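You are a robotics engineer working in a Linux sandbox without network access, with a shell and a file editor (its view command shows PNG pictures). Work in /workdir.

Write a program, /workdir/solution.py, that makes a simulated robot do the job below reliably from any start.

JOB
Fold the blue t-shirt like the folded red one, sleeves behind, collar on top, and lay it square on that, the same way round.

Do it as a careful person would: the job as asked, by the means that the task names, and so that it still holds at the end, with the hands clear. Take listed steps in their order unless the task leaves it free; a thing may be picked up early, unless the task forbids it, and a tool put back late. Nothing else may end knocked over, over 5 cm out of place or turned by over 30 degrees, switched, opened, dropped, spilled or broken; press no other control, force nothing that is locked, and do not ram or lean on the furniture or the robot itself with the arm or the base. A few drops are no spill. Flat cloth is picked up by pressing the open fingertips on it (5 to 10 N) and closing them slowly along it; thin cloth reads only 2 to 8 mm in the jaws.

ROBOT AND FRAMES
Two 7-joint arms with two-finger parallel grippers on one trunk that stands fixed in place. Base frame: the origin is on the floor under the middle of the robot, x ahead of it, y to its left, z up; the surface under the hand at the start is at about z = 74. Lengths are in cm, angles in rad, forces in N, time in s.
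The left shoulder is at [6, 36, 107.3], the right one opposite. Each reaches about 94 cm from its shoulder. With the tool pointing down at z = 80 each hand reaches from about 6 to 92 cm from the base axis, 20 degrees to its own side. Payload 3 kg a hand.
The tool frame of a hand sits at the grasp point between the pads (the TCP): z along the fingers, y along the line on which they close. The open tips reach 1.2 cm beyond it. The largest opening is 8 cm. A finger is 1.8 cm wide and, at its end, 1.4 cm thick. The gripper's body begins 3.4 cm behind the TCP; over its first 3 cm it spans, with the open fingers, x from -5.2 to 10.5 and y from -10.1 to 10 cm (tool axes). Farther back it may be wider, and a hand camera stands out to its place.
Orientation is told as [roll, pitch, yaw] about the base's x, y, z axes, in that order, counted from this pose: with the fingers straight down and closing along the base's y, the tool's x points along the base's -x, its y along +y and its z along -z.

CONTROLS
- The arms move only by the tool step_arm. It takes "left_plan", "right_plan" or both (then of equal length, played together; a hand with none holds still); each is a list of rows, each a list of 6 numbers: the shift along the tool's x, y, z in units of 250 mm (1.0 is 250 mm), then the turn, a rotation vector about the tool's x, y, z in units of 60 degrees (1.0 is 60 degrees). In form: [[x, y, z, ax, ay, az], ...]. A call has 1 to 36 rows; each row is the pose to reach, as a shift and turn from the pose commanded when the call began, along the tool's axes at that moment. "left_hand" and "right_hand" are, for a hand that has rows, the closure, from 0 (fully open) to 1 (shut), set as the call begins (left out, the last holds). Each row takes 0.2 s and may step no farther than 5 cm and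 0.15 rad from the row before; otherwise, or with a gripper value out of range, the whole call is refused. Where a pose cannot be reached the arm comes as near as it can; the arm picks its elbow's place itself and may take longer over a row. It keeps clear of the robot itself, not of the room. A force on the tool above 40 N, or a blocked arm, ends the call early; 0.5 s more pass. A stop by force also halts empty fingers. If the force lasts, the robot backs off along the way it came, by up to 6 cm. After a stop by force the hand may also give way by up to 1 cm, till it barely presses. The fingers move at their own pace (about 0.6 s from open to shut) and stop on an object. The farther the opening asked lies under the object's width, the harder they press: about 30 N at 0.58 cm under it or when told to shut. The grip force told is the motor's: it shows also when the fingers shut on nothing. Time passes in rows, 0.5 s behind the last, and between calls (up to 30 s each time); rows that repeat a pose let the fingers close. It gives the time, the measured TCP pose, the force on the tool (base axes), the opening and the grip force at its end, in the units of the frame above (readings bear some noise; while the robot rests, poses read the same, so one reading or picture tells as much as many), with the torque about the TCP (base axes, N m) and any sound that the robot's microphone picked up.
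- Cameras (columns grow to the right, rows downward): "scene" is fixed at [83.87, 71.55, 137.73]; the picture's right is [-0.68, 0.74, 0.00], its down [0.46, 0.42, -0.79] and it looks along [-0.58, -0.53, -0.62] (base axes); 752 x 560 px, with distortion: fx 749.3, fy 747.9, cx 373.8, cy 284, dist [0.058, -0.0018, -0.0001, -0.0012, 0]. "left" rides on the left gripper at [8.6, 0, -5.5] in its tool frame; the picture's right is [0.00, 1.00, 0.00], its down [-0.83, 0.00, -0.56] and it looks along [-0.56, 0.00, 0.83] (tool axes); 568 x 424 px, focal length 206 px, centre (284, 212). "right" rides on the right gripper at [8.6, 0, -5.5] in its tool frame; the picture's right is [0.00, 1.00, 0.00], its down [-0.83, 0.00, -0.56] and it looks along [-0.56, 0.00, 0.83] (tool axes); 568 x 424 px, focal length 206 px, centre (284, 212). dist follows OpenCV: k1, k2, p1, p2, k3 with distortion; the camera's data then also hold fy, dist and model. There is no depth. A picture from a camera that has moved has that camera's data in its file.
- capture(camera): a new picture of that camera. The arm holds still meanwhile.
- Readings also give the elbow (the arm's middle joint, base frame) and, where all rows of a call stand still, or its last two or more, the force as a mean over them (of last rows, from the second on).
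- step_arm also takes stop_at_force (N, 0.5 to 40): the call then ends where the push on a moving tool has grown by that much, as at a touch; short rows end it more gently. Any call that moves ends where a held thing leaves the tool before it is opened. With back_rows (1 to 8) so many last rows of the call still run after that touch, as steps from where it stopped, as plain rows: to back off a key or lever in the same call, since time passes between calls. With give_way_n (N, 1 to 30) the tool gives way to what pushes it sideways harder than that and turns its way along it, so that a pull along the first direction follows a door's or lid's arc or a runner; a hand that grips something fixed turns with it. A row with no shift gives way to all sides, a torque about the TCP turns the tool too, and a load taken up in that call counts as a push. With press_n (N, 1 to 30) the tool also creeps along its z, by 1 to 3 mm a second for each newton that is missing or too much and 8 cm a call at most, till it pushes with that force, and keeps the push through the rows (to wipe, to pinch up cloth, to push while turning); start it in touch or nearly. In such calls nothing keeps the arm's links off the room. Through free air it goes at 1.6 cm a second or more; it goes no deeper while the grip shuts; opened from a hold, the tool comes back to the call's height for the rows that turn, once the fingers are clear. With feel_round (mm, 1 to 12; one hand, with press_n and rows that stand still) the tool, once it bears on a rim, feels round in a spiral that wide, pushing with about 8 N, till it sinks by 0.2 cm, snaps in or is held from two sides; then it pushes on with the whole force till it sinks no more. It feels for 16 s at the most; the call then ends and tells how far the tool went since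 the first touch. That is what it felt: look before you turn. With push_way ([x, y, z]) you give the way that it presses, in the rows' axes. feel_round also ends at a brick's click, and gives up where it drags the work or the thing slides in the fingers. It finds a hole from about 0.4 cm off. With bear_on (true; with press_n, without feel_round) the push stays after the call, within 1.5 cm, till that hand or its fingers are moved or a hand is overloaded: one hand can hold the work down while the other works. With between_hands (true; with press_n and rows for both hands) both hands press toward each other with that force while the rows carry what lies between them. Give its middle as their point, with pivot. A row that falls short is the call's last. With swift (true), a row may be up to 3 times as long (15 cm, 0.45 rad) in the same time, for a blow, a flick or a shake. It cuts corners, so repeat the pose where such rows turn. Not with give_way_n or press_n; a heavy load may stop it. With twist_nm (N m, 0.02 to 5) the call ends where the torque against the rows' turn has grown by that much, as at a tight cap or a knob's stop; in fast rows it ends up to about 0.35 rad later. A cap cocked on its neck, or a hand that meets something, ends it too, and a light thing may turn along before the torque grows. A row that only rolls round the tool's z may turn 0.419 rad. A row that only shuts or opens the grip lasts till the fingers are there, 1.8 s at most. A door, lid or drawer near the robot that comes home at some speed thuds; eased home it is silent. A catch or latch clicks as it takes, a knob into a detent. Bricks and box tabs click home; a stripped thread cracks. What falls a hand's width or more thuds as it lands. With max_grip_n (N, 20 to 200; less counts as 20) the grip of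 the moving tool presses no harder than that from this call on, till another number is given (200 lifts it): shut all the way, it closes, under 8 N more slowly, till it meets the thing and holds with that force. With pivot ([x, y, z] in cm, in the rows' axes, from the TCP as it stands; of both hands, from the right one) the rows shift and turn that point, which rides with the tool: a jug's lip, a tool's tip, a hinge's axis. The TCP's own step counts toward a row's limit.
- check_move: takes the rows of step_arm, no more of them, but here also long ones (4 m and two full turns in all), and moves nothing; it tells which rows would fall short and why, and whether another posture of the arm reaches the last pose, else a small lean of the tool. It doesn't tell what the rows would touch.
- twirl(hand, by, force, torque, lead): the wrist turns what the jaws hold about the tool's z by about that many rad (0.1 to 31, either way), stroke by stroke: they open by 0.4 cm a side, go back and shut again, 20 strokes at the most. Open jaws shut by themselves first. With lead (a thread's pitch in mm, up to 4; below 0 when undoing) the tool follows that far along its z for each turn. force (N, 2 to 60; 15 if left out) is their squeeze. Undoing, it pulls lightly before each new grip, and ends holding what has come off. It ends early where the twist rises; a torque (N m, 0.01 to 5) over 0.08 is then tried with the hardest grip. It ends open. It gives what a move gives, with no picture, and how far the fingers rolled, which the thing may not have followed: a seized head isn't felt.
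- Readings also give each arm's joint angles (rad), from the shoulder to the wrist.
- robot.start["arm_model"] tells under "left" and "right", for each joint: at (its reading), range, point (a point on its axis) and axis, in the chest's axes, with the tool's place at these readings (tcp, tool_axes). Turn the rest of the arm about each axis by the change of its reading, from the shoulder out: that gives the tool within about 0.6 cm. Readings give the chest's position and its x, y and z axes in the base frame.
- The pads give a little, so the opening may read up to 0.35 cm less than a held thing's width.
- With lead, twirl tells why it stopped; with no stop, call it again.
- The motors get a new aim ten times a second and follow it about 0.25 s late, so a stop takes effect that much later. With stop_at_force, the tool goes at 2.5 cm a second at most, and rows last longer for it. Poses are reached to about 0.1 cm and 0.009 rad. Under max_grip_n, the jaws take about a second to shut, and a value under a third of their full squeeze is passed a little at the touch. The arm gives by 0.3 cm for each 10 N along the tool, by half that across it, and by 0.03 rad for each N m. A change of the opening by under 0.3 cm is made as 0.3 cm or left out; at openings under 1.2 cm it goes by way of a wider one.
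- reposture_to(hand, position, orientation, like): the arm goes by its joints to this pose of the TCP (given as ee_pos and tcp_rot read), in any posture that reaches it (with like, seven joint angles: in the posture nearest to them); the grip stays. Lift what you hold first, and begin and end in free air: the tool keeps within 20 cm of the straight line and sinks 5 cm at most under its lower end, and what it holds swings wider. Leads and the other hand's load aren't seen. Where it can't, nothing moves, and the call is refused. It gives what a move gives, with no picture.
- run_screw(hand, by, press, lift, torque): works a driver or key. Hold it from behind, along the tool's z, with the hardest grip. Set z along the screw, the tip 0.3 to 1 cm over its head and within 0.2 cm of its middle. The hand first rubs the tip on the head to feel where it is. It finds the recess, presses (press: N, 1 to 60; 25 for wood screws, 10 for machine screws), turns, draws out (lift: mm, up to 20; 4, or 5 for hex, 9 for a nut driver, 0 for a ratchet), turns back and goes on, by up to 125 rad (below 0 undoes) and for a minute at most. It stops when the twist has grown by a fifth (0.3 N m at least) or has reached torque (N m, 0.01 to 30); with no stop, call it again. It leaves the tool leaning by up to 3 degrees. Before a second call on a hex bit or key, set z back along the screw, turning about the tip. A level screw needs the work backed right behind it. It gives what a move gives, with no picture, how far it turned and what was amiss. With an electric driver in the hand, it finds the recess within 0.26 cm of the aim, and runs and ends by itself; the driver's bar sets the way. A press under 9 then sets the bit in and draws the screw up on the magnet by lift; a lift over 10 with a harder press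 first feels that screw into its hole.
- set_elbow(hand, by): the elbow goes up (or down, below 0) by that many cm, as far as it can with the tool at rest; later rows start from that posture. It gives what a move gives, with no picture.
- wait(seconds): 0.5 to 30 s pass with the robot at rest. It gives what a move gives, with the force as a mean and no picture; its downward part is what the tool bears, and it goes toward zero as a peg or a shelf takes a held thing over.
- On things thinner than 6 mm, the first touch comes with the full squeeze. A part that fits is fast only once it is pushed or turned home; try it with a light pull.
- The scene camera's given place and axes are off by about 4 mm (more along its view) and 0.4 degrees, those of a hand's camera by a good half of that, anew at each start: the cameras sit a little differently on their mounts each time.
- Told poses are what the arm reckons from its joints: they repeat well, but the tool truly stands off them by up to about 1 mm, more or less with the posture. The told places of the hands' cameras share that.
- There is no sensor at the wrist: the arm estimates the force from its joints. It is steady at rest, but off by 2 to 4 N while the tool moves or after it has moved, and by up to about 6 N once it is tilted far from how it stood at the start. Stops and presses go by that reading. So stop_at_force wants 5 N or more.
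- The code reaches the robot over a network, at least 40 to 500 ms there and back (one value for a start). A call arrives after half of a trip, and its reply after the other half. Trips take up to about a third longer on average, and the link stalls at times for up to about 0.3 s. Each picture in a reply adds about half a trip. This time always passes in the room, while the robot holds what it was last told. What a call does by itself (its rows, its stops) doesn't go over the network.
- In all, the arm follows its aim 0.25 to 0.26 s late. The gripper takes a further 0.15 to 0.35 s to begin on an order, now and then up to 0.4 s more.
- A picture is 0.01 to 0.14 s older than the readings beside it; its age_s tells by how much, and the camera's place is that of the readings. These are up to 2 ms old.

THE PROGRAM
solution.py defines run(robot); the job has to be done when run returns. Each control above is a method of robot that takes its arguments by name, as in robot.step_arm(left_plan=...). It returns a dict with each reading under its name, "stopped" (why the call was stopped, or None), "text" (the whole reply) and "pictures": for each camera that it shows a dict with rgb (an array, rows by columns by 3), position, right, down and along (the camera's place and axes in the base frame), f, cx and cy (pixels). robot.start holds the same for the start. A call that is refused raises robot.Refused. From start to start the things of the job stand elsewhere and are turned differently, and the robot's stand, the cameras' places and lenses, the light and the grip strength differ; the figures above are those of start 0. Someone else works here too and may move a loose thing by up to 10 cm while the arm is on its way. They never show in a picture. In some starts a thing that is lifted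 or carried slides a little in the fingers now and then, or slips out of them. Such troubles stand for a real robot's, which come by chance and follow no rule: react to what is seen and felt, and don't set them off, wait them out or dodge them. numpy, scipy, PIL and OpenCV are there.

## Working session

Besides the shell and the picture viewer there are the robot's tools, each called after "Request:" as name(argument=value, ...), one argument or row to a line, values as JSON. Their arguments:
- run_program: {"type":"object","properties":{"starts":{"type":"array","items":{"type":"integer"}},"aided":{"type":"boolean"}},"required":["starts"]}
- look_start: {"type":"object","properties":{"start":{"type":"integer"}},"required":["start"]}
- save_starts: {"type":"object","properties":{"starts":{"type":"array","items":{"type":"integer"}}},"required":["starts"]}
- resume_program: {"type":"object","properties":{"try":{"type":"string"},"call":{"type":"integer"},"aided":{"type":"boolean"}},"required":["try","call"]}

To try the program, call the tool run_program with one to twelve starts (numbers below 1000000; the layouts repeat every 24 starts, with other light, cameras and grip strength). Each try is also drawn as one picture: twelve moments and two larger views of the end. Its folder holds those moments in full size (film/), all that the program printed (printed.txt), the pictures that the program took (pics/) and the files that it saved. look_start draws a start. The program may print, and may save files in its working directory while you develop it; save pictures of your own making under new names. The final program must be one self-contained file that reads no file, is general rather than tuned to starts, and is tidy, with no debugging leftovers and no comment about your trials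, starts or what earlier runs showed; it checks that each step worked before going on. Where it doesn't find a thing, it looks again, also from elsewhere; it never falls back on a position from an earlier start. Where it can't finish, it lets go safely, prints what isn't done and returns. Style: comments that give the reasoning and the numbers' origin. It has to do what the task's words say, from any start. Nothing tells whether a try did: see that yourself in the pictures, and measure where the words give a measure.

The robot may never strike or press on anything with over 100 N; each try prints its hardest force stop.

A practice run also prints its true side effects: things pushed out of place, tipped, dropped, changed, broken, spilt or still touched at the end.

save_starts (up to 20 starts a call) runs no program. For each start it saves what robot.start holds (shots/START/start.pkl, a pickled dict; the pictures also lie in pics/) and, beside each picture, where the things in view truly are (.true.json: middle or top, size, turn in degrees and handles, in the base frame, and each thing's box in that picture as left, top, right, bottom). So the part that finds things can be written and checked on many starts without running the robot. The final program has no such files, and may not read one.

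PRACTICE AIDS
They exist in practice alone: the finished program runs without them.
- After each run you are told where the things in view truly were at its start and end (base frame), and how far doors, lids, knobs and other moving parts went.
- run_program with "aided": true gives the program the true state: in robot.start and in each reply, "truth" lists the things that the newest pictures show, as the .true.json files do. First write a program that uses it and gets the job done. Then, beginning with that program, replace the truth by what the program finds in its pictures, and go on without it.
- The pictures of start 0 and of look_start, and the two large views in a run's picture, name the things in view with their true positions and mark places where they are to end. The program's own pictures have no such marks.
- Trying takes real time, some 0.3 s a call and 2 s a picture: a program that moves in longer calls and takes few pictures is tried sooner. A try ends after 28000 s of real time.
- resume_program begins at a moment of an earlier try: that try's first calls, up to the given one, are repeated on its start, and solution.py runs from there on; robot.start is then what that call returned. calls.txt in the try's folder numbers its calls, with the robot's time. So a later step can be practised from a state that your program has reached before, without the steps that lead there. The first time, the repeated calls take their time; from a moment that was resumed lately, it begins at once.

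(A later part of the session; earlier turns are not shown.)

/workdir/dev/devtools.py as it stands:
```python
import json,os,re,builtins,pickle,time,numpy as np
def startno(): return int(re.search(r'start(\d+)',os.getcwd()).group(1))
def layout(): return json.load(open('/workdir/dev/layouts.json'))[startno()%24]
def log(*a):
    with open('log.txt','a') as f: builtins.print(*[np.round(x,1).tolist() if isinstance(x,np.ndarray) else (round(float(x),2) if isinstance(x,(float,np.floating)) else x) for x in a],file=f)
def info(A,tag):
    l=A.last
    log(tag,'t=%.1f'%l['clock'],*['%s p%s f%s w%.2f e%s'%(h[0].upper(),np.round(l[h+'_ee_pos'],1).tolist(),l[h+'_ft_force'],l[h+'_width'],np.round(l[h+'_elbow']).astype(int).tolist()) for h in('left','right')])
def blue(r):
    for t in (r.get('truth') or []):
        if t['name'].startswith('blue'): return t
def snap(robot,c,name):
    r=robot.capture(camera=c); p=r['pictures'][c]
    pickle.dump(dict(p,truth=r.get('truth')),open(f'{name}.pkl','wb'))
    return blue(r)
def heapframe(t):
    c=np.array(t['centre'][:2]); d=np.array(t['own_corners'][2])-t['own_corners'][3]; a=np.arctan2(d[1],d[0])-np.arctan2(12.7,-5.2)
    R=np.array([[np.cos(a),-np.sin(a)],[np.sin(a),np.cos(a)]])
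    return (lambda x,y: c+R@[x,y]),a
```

```bash
cd /workdir; cat dev/exp.py dev/exp3.py dev/exp4.py
```

```text
from arms import *
from devtools import *
def view(hand,c,dist=50,yaw=None):
    yaw=heading(outward(hand,c)) if yaw is None else yaw
    for lean in range(-18,50,2):
        p=pose(c,TABLE,yaw,rad(lean)*way(yaw)); a=rad(lean+18)
        eye=np.array([*(np.asarray(c)-dist*np.sin(a)*way(yaw)),TABLE+dist*np.cos(a)])
        p[:3]=eye-axes(p)@CAMERA
        if reaches(hand,p,69): break
    return p
def park(h,e=40): return pose((42,SIDE[h]*36),106,0)
def grasp(hand,xy,closing,near=None,lean=0):
    az=heading(outward(hand,xy))
    yaw=wrap(heading(closing)-np.pi/2,az if near is None else near,np.pi)
    s=np.sign(way(yaw)@outward(hand,xy))
    for t in range(lean,46):
        p=pose(xy,TABLE+1.9,yaw,s*rad(t)*way(yaw))
        if reaches(hand,p) or lowest(p)<TABLE+.8: break
    return p
def up(p,dz): return p+[0,0,dz,0,0,0]
def pinch(A,w=4.4,dz=0,**t):
    A.go(**{h:up(p,10) for h,p in t.items()},speed=45,opening={h:w for h in t})
    A.go(**{h:up(p,dz) for h,p in t.items()})
    A.go(**{h:A.at[h] for h in t},rest=3,press_n=6); info(A,'down')
    A.go(**{h:A.at[h] for h in t},opening={h:0 for h in t}); info(A,'closed')
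def spread(A,e,yc,hang,yaws,final_lean=0):
    d=norm(A.at['left'][:2]-A.at['right'][:2])-1
    def both(X,Z,lean=0): return {h:pose((X,yc+SIDE[h]*d/2),Z,yaws[h],(rad(lean),0)) for h in HANDS}
    def path(pts): 
        w=[both(*k) for k in pts]; return {h:[k[h] for k in w] for h in HANDS}
    x0=max(e+12,50); top=TABLE+hang+6
    w=both(x0,top)
    A.go(**{h:[up(A.at[h],12),w[h]] for h in HANDS}); info(A,'up')
    A.go(left=A.moved('left',dy=7),right=A.moved('right',dy=-7),stop_at_force=5)
    d=A.at['left'][1]-A.at['right'][1]-1.5; info(A,'stretched'); log('span',d)
    far=min(e+hang+5,86)
    A.go(**path([(far,top-3),(far-.25*hang,TABLE+.72*hang),(e+.5*hang,TABLE+.42*hang),(e+10,TABLE+8,final_lean/2),(e+4,TABLE+3.3,final_lean)]),speed=70); info(A,'laid')
def let_go(A,back,w=4):
    # back: hand -> xy vector
    A.go(**{h:[A.at[h],A.at[h],A.moved(h,*(.5*b)),A.moved(h,*b),A.moved(h,*(1.3*b),3),A.moved(h,*(1.3*b),7),A.moved(h,*(1.3*b),11)] for h,b in back.items()},opening={h:w for h in back})
def pile_edge(L):
    a=rad(L['yaw']); return L['pile'][1]+11.5*abs(np.sin(a))+9.5*abs(np.cos(a))+1
def unfold(A,robot,v):
    L=layout(); e=L['edge']; yc=max(pile_edge(L)+27,8)
    H,a=heapframe(blue(robot.start))
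    g=grasp('right',H(0,-10),way(a+np.pi/2))
    A.go(left=pose((40,max(38,yc+12)),110,0),right=up(g,22),speed=45)
    pinch(A,dz=.8,right=g)
    S=SHOULDER['right'][:2]; pa=rad(L['yaw'])
    az=max([rad(36)]+[heading(q-S)+10/norm(q-S) for q in [np.array(L['pile'][:2])+k*11.5*way(pa)+9.5*across(way(pa)) for k in(-1,1)]])
    Q=lambda r,z:pose(S+r*way(az),z,az+rad(30))
    A.go(right=[up(A.at['right'],16),Q(74,122)],rest=1); info(A,'hang')
    A.go(right=[Q(84,121),Q(80,114),Q(64,98),Q(48,87),Q(37,85)],speed=20)
    A.go(left=view('left',S+70*way(az),40),speed=45)
    t=snap(robot,'left','a1')
    q=np.array(t['own_corners'][2][:2]); q=q+2*unit(A.at['right'][:2]-q)
    pinch(A,dz=.5,left=grasp('left',q,way(az)))
    spread(A,e,min(yc,L['wall']-38),32,dict(left=rad(-30),right=rad(50)))
    let_go(A,{h:np.array([-1.,0]) for h in HANDS})
    A.go(left=view('left',(e+20,yc),48,0),right=park('right'),speed=45,opening=dict(left=8,right=8))
    t=snap(robot,'left','a2')
    C=np.array(t['own_corners'])[:2,:2]; C=C[np.argsort(-C[:,1])]
    u=unit(C[0]-C[1]); n=across(u)  # n points to the robot
    g={}
    for h,c in zip(HANDS,C):
        inward=-SIDE[h]*u
        closing=[inward,unit(inward+n)][v%2]
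        g[h]=grasp(h,c+[1.3*inward+1.3*n,1.2*unit(inward+n)][v%2],closing)
    pinch(A,w=4,**g)
    spread(A,e,yc,42,dict(left=A.at['left'][3],right=A.at['right'][3]),20)
    let_go(A,{h:np.array([-2.,SIDE[h]*1.]) for h in HANDS})
    A.go(left=view('left',(e+22,yc),48,0),right=park('right'),speed=45,opening=dict(left=8,right=8))
    t=snap(robot,'left','a3'); log(t); info(A,'flat')
    return t
def shirt_frame(t):
    C=np.array(t['own_corners'])[:,:2]; neck=np.array(t['neck'][:2]); hem=C[:2].mean(0); top=C[2:].mean(0)
    u=unit(top-hem); o=(top+10*u+neck+1*u)/2
    return lambda s,v:o-s*u+v*across(u), u
def flip(A,g,ends,peak,lean,near=None):
    ways={}
    for h in g:
        a=A.at[h]; d=ends[h]-a[:2]; r=norm(d)/2; z1=TABLE+3.0
        b=pose(ends[h],z1,a[3],a[4:]-rad(lean)*unit(d)); b=within_reach(h,b); b[2]+=max(0,TABLE+1.2-lowest(b))
        ways[h]=[]
        for k in range(1,7):
            f=(1-np.cos(np.pi*k/6))/2*.5+.5*k/6; p=a+(b-a)*f; p[2]+=peak*r*np.sin(np.pi*k/6); ways[h].append(p)
    A.go(**ways,speed=20,rest=1); info(A,'folded')
def side_folds(A,robot,t,v):
    P,u=shirt_frame(t); l=across(u); F=9.0
    for sgn,name in ((-1,'r'),(1,'l')):
        sl=(14.2,20.3); hm=(40.5,14.2)
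        cuff=sgn*l*.86-u*.5
        es=P(sl[0],sgn*(2*F-sl[1])); eh=P(hm[0],sgn*(2*F-hm[1]))
        far='left' if sgn>0 else 'right'; near=OTHER[far]
        if v>=2:
            g={far:grasp(far,P(sl[0],sgn*sl[1]),l),near:grasp(near,P(hm[0],sgn*hm[1]),unit(u-sgn*l),lean=20)}
            pinch(A,w=4,**g); flip(A,g,{far:es,near:eh},.75,10)
            let_go(A,{h:-sgn*l*1.5 for h in g})
        else:
            h=far
            A.go(**{OTHER[h]:park(OTHER[h])},speed=45)
            g={h:grasp(h,P(sl[0],sgn*sl[1]),l)}
            pinch(A,w=4,**g); flip(A,g,{h:es},.75,20); let_go(A,{h:-sgn*l*1.5})
            A.go(**{h:view(h,P(30,sgn*8),36)},speed=45,opening={h:8}); t=snap(robot,h,'b1'+name)
            C=np.array(t['own_corners'])[:2]; c=C[np.argmax(sgn*C[:,1])]; vv=(c[:2]-P(0,0))@l*sgn; log('corner at',vv,c)
            if vv>8:
                g={h:grasp(h,c[:2]+1.5*u-sgn*l*1.2,unit(u-sgn*l))}
                pinch(A,w=4,**g); flip(A,g,{h:eh},.75,10); let_go(A,{h:-sgn*l*1.5})
        A.go(left=view('left',P(22,0),44,0),right=park('right'),speed=45,opening=dict(left=8,right=8))
        t=snap(robot,'left','b2'+name); log(t)
from exp import *
from eyes import *
def go_park(A,h):
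    if norm(A.at[h][:3]-park(h)[:3])>3: A.fly(h,park(h))
def look(A,robot,h,c,name,dist=46,yaw=0,z=74.5,others=True):
    if others: go_park(A,OTHER[h])
    A.fly(h,view(h,c,dist,yaw))
    r=robot.capture(camera=h); p=r['pictures'][h]
    pickle.dump(dict(p,truth=r.get('truth')),open(f'{name}.pkl','wb')); info(A,name); log('   ',blue(r))
    return blue_mask(*plan_view(p,z))
def pinch(A,w=4.4,dz=0,slide={},hover=True,**t):
    for h,p in t.items():
        if hover: A.fly(h,up(p,11))
    info(A,'hover')
    A.go(**{h:[up(p,5),up(p,dz)] for h,p in t.items()},opening={h:w for h in t},speed=15)
    A.go(**{h:A.at[h] for h in t},rest=3,press_n=6); info(A,'down')
    A.go(**{h:[A.moved(h,*(k*slide.get(h,np.zeros(2)))) for k in (.3,.8,1)] for h in t},opening={h:0 for h in t},rest=2); info(A,'closed')
def hang(A,x,yc,top,yaws):
    d=max(norm(A.at['left'][:2]-A.at['right'][:2])-3,26)
    A.go(**{h:[up(A.at[h],12),pose((x,yc+SIDE[h]*d/2),top,yaws[h])] for h in HANDS}); info(A,'up')
    A.go(left=A.moved('left',dy=7),right=A.moved('right',dy=-7),stop_at_force=5)
    d=A.at['left'][1]-A.at['right'][1]-1.5; info(A,'stretched'); log('span',d)
    return lambda pts:{h:[pose((X,yc+SIDE[h]*d/2),TABLE+Z,yaws[h],(rad(l),0)) for X,Z,l in pts] for h in HANDS}
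def let_go(A,back,w=4):
    A.go(**{h:[A.at[h],A.at[h],A.moved(h,*(.5*b)),A.moved(h,*b),A.moved(h,*(1.3*b),3),A.moved(h,*(1.3*b),7),A.moved(h,*(1.3*b),11)] for h,b in back.items()},opening={h:w for h in back})
def to_flat(A,robot,v):
    L=layout(); e=L['edge']; yc=min(max(pile_edge(L)+28,6),L['wall']-36)
    H,a=heapframe(blue(robot.start))
    g=grasp('right',H(0,-10),way(a+np.pi/2))
    A.fly('left',pose((40,max(36,yc+12)),110,0))
    pinch(A,dz=.8,right=g)
    S=SHOULDER['right'][:2]; pa=rad(L['yaw'])
    az=max([rad(36)]+[heading(q-S)+10/norm(q-S) for q in [np.array(L['pile'][:2])+k*11.5*way(pa)+9.5*across(way(pa)) for k in(-1,1)]])
    Q=lambda r,z:pose(S+r*way(az),z,az+rad(30))
    A.go(right=[up(A.at['right'],16),Q(74,122)],rest=1); info(A,'hang')
    A.go(right=[Q(84,121),Q(80,114),Q(64,98),Q(48,87),Q(37,85)],speed=20)
    look(A,robot,'left',S+70*way(az),'a1',40,None,others=False)
    t=snap(robot,'left','a1')
    q=np.array(t['own_corners'][2][:2]); q=q+2*unit(A.at['right'][:2]-q)
    pinch(A,dz=.5,left=grasp('left',q,way(az)))
    path=hang(A,max(e+4,42),yc,TABLE+38,dict(left=rad(-30),right=rad(50)))
    A.go(**path([(e+3,33,0),(e+9,28,0),(e+20,18,0),(e+32,7,0),(e+36,3,0)]),speed=[22,40][v//2%2]); info(A,'laid')
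    let_go(A,{h:np.array([1.,0]) for h in HANDS})
    F=fit_pattern(look(A,robot,'left',(e+18,yc),'a2'))
    g={};sl={}
    for h in HANDS:
        sg=SIDE[h]*np.sign(F.left[1]); inward=[F.up,unit(F.up-sg*F.left)][v%2]
        g[h]=grasp(h,F.at(42.5,sg*15.5)+[.9*F.up-1.6*sg*F.left,1.3*inward][v%2],inward,near=rad(60)*-SIDE[h]); sl[h]=1.5*inward
    pinch(A,w=4,slide=sl,**g)
    path=hang(A,max(e+12,50),yc,TABLE+48,{h:A.at[h][3] for h in HANDS})
    far=min(e+48,86)
    A.go(**path([(far,45,0),(far-10.5,30,0),(e+23,18,0),(e+13,7,10),(e+9,3,15)]),speed=70)
    A.go(**path([(e+7,2.6,15)])); info(A,'laid')
    let_go(A,{h:np.array([-1.,0]) for h in HANDS})
    return look(A,robot,'left',(e+24,yc),'a3')
def edge_at(F,mask,s0,s1,sg):
    ring=F.own(outline(mask)[0]); ring[:,1]*=sg
    return ring[(ring[:,0]>s0)&(ring[:,0]<s1)][:,1].max()
def folds(A,robot,mask,v):
    F=fit_pattern(mask); log('fit',F.origin,np.degrees(F.angle),F.hit.sum())
    w=3.8
    for h,sg in (('left',1),('right',-1)):
        inward=-sg*F.left
        ring=F.own(outline(mask)[0]); end=ring[(abs(ring[:,1]-sg*12)<2),0].max()
        ve=edge_at(F,mask,end-3,end-1.5,sg); f=[9,8.2][v//2%2]
        g={h:grasp(h,F.at(end-2,sg*(ve-.8)),F.left)}
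        pinch(A,w=w,slide={h:inward*(w/2-.2)},**g); held=ve-.8-w/2
        flip(A,g,{h:F.at(end-2.8,sg*(2*f-held+.6))},1.0,15); let_go(A,{h:inward*1.5},w)
        mask=look(A,robot,h,F.at(22,sg*3),'b1'+h[0],42,others=False)
        F=Fit(*outline(mask),F.origin,F.angle); log('fit',F.origin,np.degrees(F.angle),F.hit.sum()); inward=-sg*F.left
        ve=edge_at(F,mask,13,14,sg); f=9
        g={h:grasp(h,F.at(13.3,sg*(ve-1)),unit(inward+.4*F.up))}
        pinch(A,w=w,slide={h:unit(inward+.4*F.up)*(w/2-.2)},**g); held=ve-1-w/2
        flip(A,g,{h:F.at(12.7,sg*(2*f-held+.8))},.85,20); let_go(A,{h:inward*1.5},w)
        mask=look(A,robot,'right',F.at(22,0),'b2'+h[0],42)
        if sg>0: F=Fit(*outline(mask),F.origin,F.angle); log('fit',F.origin,np.degrees(F.angle),F.hit.sum())
    return mask
def strip(mask,hint):
    P=GRID[mask]; c=P.mean(0); u=np.linalg.eigh(np.cov(P.T))[1][:,1]; u*=np.sign(u@hint)
    a=(P-c)@u; b=(P-c)@across(u); mid=abs(b)<6
    return c,u,a[mid].min(),a[mid].max(),b
def half(A,robot,mask,v):
    c,u,lo,hi,b=strip(mask,(1,0)); log('strip',c,u,lo,hi,b.min(),b.max()); fold=hi-22; l=across(u); w=4.2
    if v==0:
        g=dict(right=grasp('right',c+u*(lo+1),u,near=rad(60))); pinch(A,w=w,slide=dict(right=u*2),**g); held=lo+3.1; ends=dict(right=c+u*(2*fold-held-1.5))
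    elif v==1:
        w=7.5; g=dict(right=grasp('right',c+u*(lo+2),l)); pinch(A,w=w,**g); held=lo+2.5; ends=dict(right=c+u*(2*fold-held-1.5))
    else:
        g={h:pose(c+u*(lo+1)+SIDE[h]*l*6,75.9,heading(u)-SIDE[h]*rad(90),-SIDE[h]*rad(22)*l) for h in HANDS}
        pinch(A,w=w,slide={h:u*2 for h in HANDS},**g); held=lo+3.1; ends={h:c+u*(2*fold-held-1.5)+SIDE[h]*l*6 for h in HANDS}
    flip(A,g,ends,.85,0 if v==2 else 10); let_go(A,{h:u*1.5 for h in g},w=w)
    return look(A,robot,'right',c+u*10,'c1',32,z=75.5),u
def carry(A,robot,mask,u):
    L=layout(); pa=rad(L['yaw']); pu=way(pa); pc=np.array(L['pile'][:2])
    P=GRID[mask]; (cx,cy),(w,h),ang=cv2.minAreaRect(P.astype(np.float32)); c=np.array([cx,cy]); u=way(wrap(rad(ang),heading(u),np.pi/2))
    a=(P-c)@u; lo=a[abs((P-c)@across(u))<3].min(); log('packet',c,u,w,h)
    g=grasp('right',c+u*(lo+.8),u,near=rad(90)); pinch(A,w=5,dz=1,slide=dict(right=u*1.8),right=g)
    A.go(right=[A.moved('right',*(u*3),10),A.moved('right',*(u*9),19),A.moved('right',*(u*14),32)],speed=18); info(A,'packet up')
    yaw=pa-rad(90)
    Q=lambda a,z,lean=0:pose(pc+pu*a,78.2+z,yaw,rad(lean)*pu)
    A.go(right=Q(10.5,30),speed=18,rest=3); info(A,'over pile')
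    A.go(right=[Q(10.5,22.5),Q(6,20,5),Q(0,16.5,12),Q(-5.5,10.5,22),Q(-9,5,32),Q(-10.5,2.5,38)],speed=12,rest=1); info(A,'on pile')
    A.go(right=[A.at['right']],rest=3,opening=dict(right=4))
    A.go(right=[A.moved('right',*(-pu*3),2.5),A.moved('right',*(-pu*4),10)])
    look(A,robot,'right',pc,'d1',36,z=79.5,yaw=pa)
from exp3 import *
import exp3
def fold_one(A,h,g,inward,w,end,peak,lean):
    pinch(A,w=w,slide={h:inward*(w/2-.2)},**{h:g}); flip(A,{h:g},{h:end},peak,lean); let_go(A,{h:inward*1.5},w)
def folds(A,robot,mask,v1,v2):
    F=fit_pattern(mask); log('fit',F.origin,np.degrees(F.angle),F.hit.sum())
    w=3.8
    for h,sg in (('left',1),('right',-1)):
        inward=-sg*F.left; k=v1[sg<0]
        ring=F.own(outline(mask)[0]); end=ring[(abs(ring[:,1]-sg*12)<2),0].max(); s=end-k
        ve=edge_at(F,mask,s-1,s+.5,sg); f=8.6; held=ve-.8-w/2
        fold_one(A,h,grasp(h,F.at(s,sg*(ve-.8)),F.left),inward,w,F.at(s+.3,sg*(2*f-held+.6)),1.0,15)
        mask=look(A,robot,h,F.at(22,sg*3),'b1'+h[0],42,others=False)
        F=Fit(*outline(mask),F.origin,F.angle); log('fit',F.origin,np.degrees(F.angle),F.hit.sum()); inward=-sg*F.left
        s,ds=v2[sg<0]; ve=edge_at(F,mask,s-.5,s+.5,sg); f=9; held=ve-.8-w/2
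        fold_one(A,h,grasp(h,F.at(s,sg*(ve-.8)),inward),inward,w,F.at(s-ds,sg*(2*f-held+.8)),.9,25)
        mask=look(A,robot,h,F.at(22,0),'b2'+h[0],42,others=False); go_park(A,h)
        if sg>0: F=Fit(*outline(mask),F.origin,F.angle); log('fit',F.origin,np.degrees(F.angle),F.hit.sum())
    return mask
def pair(c,u,d,z,lean=22,fwd=0):
    l=across(u)
    return {h:pose(c+SIDE[h]*l*d,z,heading(u)-SIDE[h]*rad(90),-SIDE[h]*rad(lean)*l+rad(fwd)*u) for h in HANDS}
def seq(ws): return {h:[w[h] for w in ws] for h in HANDS}
def pinch2(A,c,u,d,w,slide):
    for h,p in pair(c,u,d+9,88).items(): A.fly(h,p)
    A.go(**pair(c,u,d,83),opening={h:w for h in HANDS})
    pinch(A,w=w,slide={h:slide for h in HANDS},hover=False,**pair(c,u,d,75.9))
def leave2(A,u,back,w):
    l=across(u)
    A.go(**{h:[A.at[h],A.at[h],A.moved(h,*(.5*back)),A.moved(h,*(back+SIDE[h]*l),2.5),A.moved(h,*(back+SIDE[h]*l*3),7),A.moved(h,*(back+SIDE[h]*l*9),11)] for h in HANDS},opening={h:w for h in HANDS})
def half(A,robot,mask):
    e=layout()['edge']
    c,u,lo,hi,b=strip(mask,(1,0)); log('strip',c,u,lo,hi,b.min(),b.max()); fold=hi-22; w=3.8; d=6
    pinch2(A,c+u*(lo+.7),u,d,w,u*1.7); held=lo+2.6
    pull=np.clip((c+u*(2*fold-held))[0]-70,0,11); c=c-pull*u
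    A.go(**pair(c+u*held,u,d+.3,77.5))
    r=fold-held-.9; ws=[pair(c+u*(held+r*(1-np.cos(a)*.7-.3*(1-2*a/np.pi))),u,d+.3,77.3+.85*r*np.sin(a),fwd=0) for a in np.linspace(0,np.pi,8)[1:]]
    A.go(**seq(ws),speed=18,rest=1); info(A,'halved'); leave2(A,u,u*1.5,w)
    return look(A,robot,'right',c+u*10,'c1',32,z=75.5),u
def packet(mask,u):
    P=GRID[mask]; (cx,cy),(w,h),ang=cv2.minAreaRect(P.astype(np.float32)); c=np.array([cx,cy]); u=way(wrap(rad(ang),heading(u),np.pi/2))
    a=(P-c)@u; b=(P-c)@across(u); log('packet',c,np.degrees(heading(u)),np.ptp(a),np.ptp(b),mask.sum()/16/w/h)
    return c,u,a[abs(b)<7].min(),a[abs(b)<7].max(),b[abs(a)<3].min(),b[abs(a)<3].max()
def turn_twist(A,robot,mask,u,press=3,w=8):
    c,u,lo,hi,_,_=packet(mask,u); h='right'; az=heading(outward(h,c))
    p=pose(c,79.5,az+rad(150)); A.fly(h,up(p,8)); A.go(right=p,opening={h:w})
    A.go(right=A.at[h],rest=6,press_n=press); info(A,'pressed'); p=A.at[h]
    A.go(right=p+[0,0,0,-np.pi-heading(u),0,0],press_n=press); info(A,'twisted')
    A.go(right=A.moved(h,dz=10))
    return look(A,robot,'right',c,'c2',32,z=75.5),np.array([-1.,0])
def turn_trail(A,robot,mask,u):
    c,u,lo,hi,_,_=packet(mask,u); h='right'; w=4.4
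    g=grasp(h,c+u*(lo+.6),u,near=rad(180)); pinch(A,w=w,dz=.5,slide={h:u*2},right=g)
    A.go(right=A.moved(h,dz=1)); p=A.at[h]; R=15; o=p[:2]+u*R; total=-np.pi-heading(u)
    ws=[pose(o+turned(p[:2]-o,total*k)+k*np.array([-3,0]),p[2],p[3]+total*k) for k in np.linspace(0,1,13)[1:]]
    A.go(right=ws,speed=12); info(A,'trailed'); let_go(A,{h:np.array([1.,0])},w)
    return look(A,robot,'right',A.at[h][:2]-[12,0],'c2',32,z=75.5),np.array([-1.,0])
def flip_lay(A,robot,mask,u,shift):
    L=layout(); pa=rad(L['yaw']); pu=way(pa); pc=np.array(L['pile'][:2])+shift*across(pu)
    c,u,lo,hi,_,_=packet(mask,u); f=-u; d=6.3; w=4.4
    pinch2(A,c+u*(lo+.6),f,d,w,u*2); o=c+u*(lo+2.6)
    A.go(**seq([pair(o+u*a,f,d+.3,z) for a,z in ((2,83),(7,92),(13,100),(15,106))]),speed=16); info(A,'packet up')
    z0=78.2 if shift<15 else 74
    Q=lambda a,z,fwd=0:pair(pc+pu*a,pu,d+.3,z0+z,fwd=fwd)
    A.go(**Q(10.5,27),speed=16,rest=3); info(A,'over pile')
    A.go(**seq([Q(10.5,21.5),Q(6,19),Q(0,15,5),Q(-5,9,12),Q(-8,4.5,18),Q(-9.5,2.5,20)]),speed=12,rest=1); info(A,'on pile')
    leave2(A,pu,-pu*1.5,w)
    return look(A,robot,'right',pc,'d1',34,z=z0+1.5,yaw=pa),pu,z0
def drag(A,robot,mask,u,z0):
    L=layout(); pa=rad(L['yaw']); pu=way(pa); pc=np.array(L['pile'][:2]); h='right'
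    c,u,lo,hi,rt,lt=packet(mask,u); l=across(u); w=4.4
    g=grasp(h,c+l*(rt+.6),l); g[2]=z0+1.9; pinch(A,w=w,dz=.8,slide={h:l*2},right=g); p=A.at[h]
    end=pose(pc+across(pu)*(rt+2.6),81,p[3]+pa-heading(u))
    ws=[up(end,0)] if z0>75 else [pose(p[:2]*.9+end[:2]*.1,84,p[3]),pose(p[:2]*.6+end[:2]*.4,83,end[3]),pose(p[:2]*.4+end[:2]*.6,81,end[3]),end]
    A.go(right=ws,speed=10,rest=1); info(A,'dragged'); let_go(A,{h:-across(pu)*1.5},w)
    return look(A,robot,'right',pc,'d2',34,z=79.7,yaw=pa)
def guard(f):
    def run(robot):
        A=Arms(robot)
        try: f(A,robot)
        except Exception as e:
            import traceback; log('STOP',repr(e)[:300],traceback.format_exc().splitlines()[3:12:2]); info(A,'at stop')
    return run
```

```bash
cd /workdir; cat dev/exp8.py; cat solution.py; cat dev/devtools.py; cat dev/sheet.py
```

```text
from exp7 import *
def twist_to(A,robot,R,mask,u,goal,press=6,w=8):
    h='right'
    for k in range(3):
        c,u,lo,hi,_,_=packet(mask,u); need=wrap(goal-heading(u))
        if abs(need)<rad(20): break
        if need>rad(150): need-=2*np.pi
        cmd=np.clip(need*1.1,-rad(200),rad(200)); az=heading(outward(h,c))
        p=pose(c,79.5,az+rad(45)-cmd/2); A.fly(h,up(p,8)); A.go(right=[p,up(p,-2.6)],opening={h:w},speed=10)
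        A.go(right=A.at[h],rest=4,press_n=press); p=A.at[h]; log('pressed',p[2])
        A.go(right=p+[*np.clip([R.edge+19,c[1]]-c,-6,6),0,cmd,0,0],press_n=press); c=A.at[h][:2]; log('twisted',A.at[h][2])
        A.go(right=A.moved(h,dz=10))
        mask=look(A,robot,'right',c,'t%d'%k,32,z=75.5); u=turned(u,cmd*.9); log('cmd',np.degrees(cmd))
    return mask,u
def turn_over(A,robot,R,mask,u,w=5,d=6.3):
    pu=way(R.yaw); pl=across(pu)
    c,u,lo,hi,rt,lt=packet(mask,u); f=-u; l=across(f); c=c+across(u)*(rt+lt)/2; m=c+u*(lo+w/2-.7)
    for h in sorted(HANDS,key=lambda h:norm(A.at[h][:2]-m)): A.fly(h,pair(m,f,d+9,88)[h])
    A.go(**pair(m,f,d,83,fwd=-8),opening={h:w for h in HANDS})
    pinch(A,w=w,slide={h:u*(w/2-.2) for h in HANDS},hover=False,**pair(m,f,d,76.4,fwd=-8)); o=c+u*(lo+w-.9)
    A.go(**seq([pair(o+u*a,f,d+.3,z) for a,z in ((1,82),(4,90),(7,97),(7,100))]),speed=16)
    pc=R.pile+31*pl; pc[0]=np.clip(pc[0],R.edge+17,66)
    Q=lambda a,z,fwd=0:pair(pc+pu*a,pu,d+.3,74+z,fwd=fwd)
    A.go(**seq([Q(12,25),Q(10.5,21),Q(6,18),Q(0,14,5),Q(-5,8.5,12),Q(-8,4.5,16),Q(-9.5,3,18)]),speed=14,rest=1); l=pl; back=-pu*1.5
    A.go(**{h:[A.at[h],A.at[h],A.moved(h,*(.5*back)),A.moved(h,*(back+SIDE[h]*l),2.5),A.moved(h,*(back+SIDE[h]*l*3),7),A.moved(h,*(back+SIDE[h]*l*9),11)] for h in HANDS},opening={h:w for h in HANDS})
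    return look(A,robot,'right',pc,'d1',32,z=75.5),pu
def can(w,most=52):
    return all(norm(within_reach(h,p)[4:])<rad(most) for h,p in w.items())
def lay_on(A,robot,R,mask,u,w=4.6,d=6.6,swing=10):
    pu=way(R.yaw); pl=across(pu)
    c,u,lo,hi,rt,lt=packet(mask,u); f=-u; l=across(f); c=c+across(u)*(rt+lt)/2; m=c+u*(lo+w/2-.7)
    for h in sorted(HANDS,key=lambda h:norm(A.at[h][:2]-m)): A.fly(h,pair(m,f,d+9,88)[h])
    A.go(**pair(m,f,d,83,fwd=-8),opening={h:w for h in HANDS})
    pinch(A,w=w,slide={h:u*(w/2-.2) for h in HANDS},hover=False,**pair(m,f,d,76.4,fwd=-8)); o=c+u*(lo+w-.9)
    A.go(**seq([pair(o+u*a,f,d+.3,z) for a,z in ((1,82),(4,90),(7,97),(7,102))]),speed=16)
    Q=lambda a,z,fwd=0:pair(R.pile+pu*a,pu,d+.3,78.2+z,fwd=fwd)
    def lim(a,z,fwd):
        while not can(Q(a,z,fwd)): a-=.25
        return a
    top=lim(10,20,35); pts=[(top-swing,23.5,35),(top,23.5,35),(top,17,35),(min(2,top-1),12.5,33),(-2,9,28),(-4.5,6.5,25),(-6.5,4.5,22),(-8,3,18)]
    pts=[(lim(*k),*k[1:]) for k in pts]; log(pts)
    ws=[{h:within_reach(h,p) for h,p in Q(*k).items()} for k in pts]
    for h in HANDS: ws[0][h][3:]=ws[1][h][3:]
    A.go(**ws[0],speed=16,rest=5); info(A,'over')
    A.go(**seq(ws[1:]),speed=74,rest=1); info(A,'laid'); l=pl; back=-pu*1.5
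    A.go(**{h:[A.at[h],A.at[h],A.moved(h,*(.5*back)),A.moved(h,*(back+SIDE[h]*l),2.5),A.moved(h,*(back+SIDE[h]*l*3),7),A.moved(h,*(back+SIDE[h]*l*9),11)] for h in HANDS},opening={h:w for h in HANDS})
    m=look(A,robot,'right',R.pile,'d1',32,z=79.5,yaw=R.yaw); packet(m,pu)
    A.fly('right',eye_at('right',np.array([*(R.pile-22*pu-14*pl),92]),[*R.pile,78])); watch(A,robot,'right','w0')
    return m,pu
from exp6 import eye_at,watch
import sys; sys.path.insert(0,'/workdir/dev')
from exp8 import *
@guard
def run(A,robot):
    R=Room()
    m=look(A,robot,'right',(66,8),'c1',32,z=75.5)
    m,u=twist_to(A,robot,R,m,np.array([1.,0]),np.pi)
    lay_on(A,robot,R,m,u)
import json,os,re,builtins,pickle,time,numpy as np
def startno(): return int(re.search(r'start(\d+)',os.getcwd()).group(1))
def layout(): return json.load(open('/workdir/dev/layouts.json'))[startno()%24]
def log(*a):
    with open('log.txt','a') as f: builtins.print(*[np.round(x,1).tolist() if isinstance(x,np.ndarray) else (round(float(x),2) if isinstance(x,(float,np.floating)) else x) for x in a],file=f)
def info(A,tag):
    l=A.last
    log(tag,'t=%.1f'%l['clock'],*['%s p%s f%s w%.2f e%s'%(h[0].upper(),np.round(l[h+'_ee_pos'],1).tolist(),l[h+'_ft_force'],l[h+'_width'],np.round(l[h+'_elbow']).astype(int).tolist()) for h in('left','right')])
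def blue(r):
    for t in (r.get('truth') or []):
        if t['name'].startswith('blue'): return t
def snap(robot,c,name):
    r=robot.capture(camera=c); p=r['pictures'][c]
    pickle.dump(dict(p,truth=r.get('truth')),open(f'{name}.pkl','wb'))
    return blue(r)
def heapframe(t):
    c=np.array(t['centre'][:2]); d=np.array(t['own_corners'][2])-t['own_corners'][3]; a=np.arctan2(d[1],d[0])-np.arctan2(12.7,-5.2)
    R=np.array([[np.cos(a),-np.sin(a)],[np.sin(a),np.cos(a)]])
    return (lambda x,y: c+R@[x,y]),a
import sys,glob,pickle,re; sys.path.insert(0,'/workdir/dev')
from vis import *
def sheet(run,names,S=5,half=32,cols=4,z=74.6,out='/tmp/a.png',only=None):
    ims=[]
    for d in sorted(glob.glob(f'/workdir/runs/{run}_*'),key=lambda d:int(re.search(r'start(\d+)',d).group(1))):
        n=re.search(r'start(\d+)',d).group(1)
        if only and int(n) not in only: continue
        for name in names:
            try: p=pickle.load(open(f'{d}/{name}.pkl','rb'))
            except Exception: ims.append(np.zeros((int(2*half*S),)*2+(3,),np.uint8)); continue
            t=[t for t in p.get('truth') or [] if t['name'].startswith('blue')]
            c=t[0]['centre'] if t else p.get('centre',[55,20])
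            c=np.round(c); kw=dict(x0=c[0]-half,x1=c[0]+half,y0=c[1]-half,y1=c[1]+half,s=S)
            im=ortho(p,z,**kw); g=170/np.percentile(im[im.sum(2)>0],80) if im.any() else 1
            im=grid(np.clip(im*g,0,255).astype(np.uint8),**kw)
            if t:
                for k,P in enumerate(t[0]['own_corners']+[t[0]['neck']]):
                    q=(int((kw['y1']-P[1])*S),int((kw['x1']-P[0])*S)); cv2.circle(im,q,2,(255,0,0),-1); cv2.putText(im,'0123n'[k],q,0,.45,(255,0,0),1)
            cv2.putText(im,f'{n} {name}',(40,im.shape[0]-6),0,.6,(255,255,255),2)
            ims.append(im)
    while len(ims)%cols: ims.append(np.zeros_like(ims[0]))
    cv2.imwrite(out,np.vstack([np.hstack(ims[i:i+cols]) for i in range(0,len(ims),cols)])[...,::-1])
if __name__=='__main__':
    sheet(sys.argv[1],sys.argv[2].split(','),**eval('dict(%s)'%(sys.argv[3] if len(sys.argv)>3 else '')))
```

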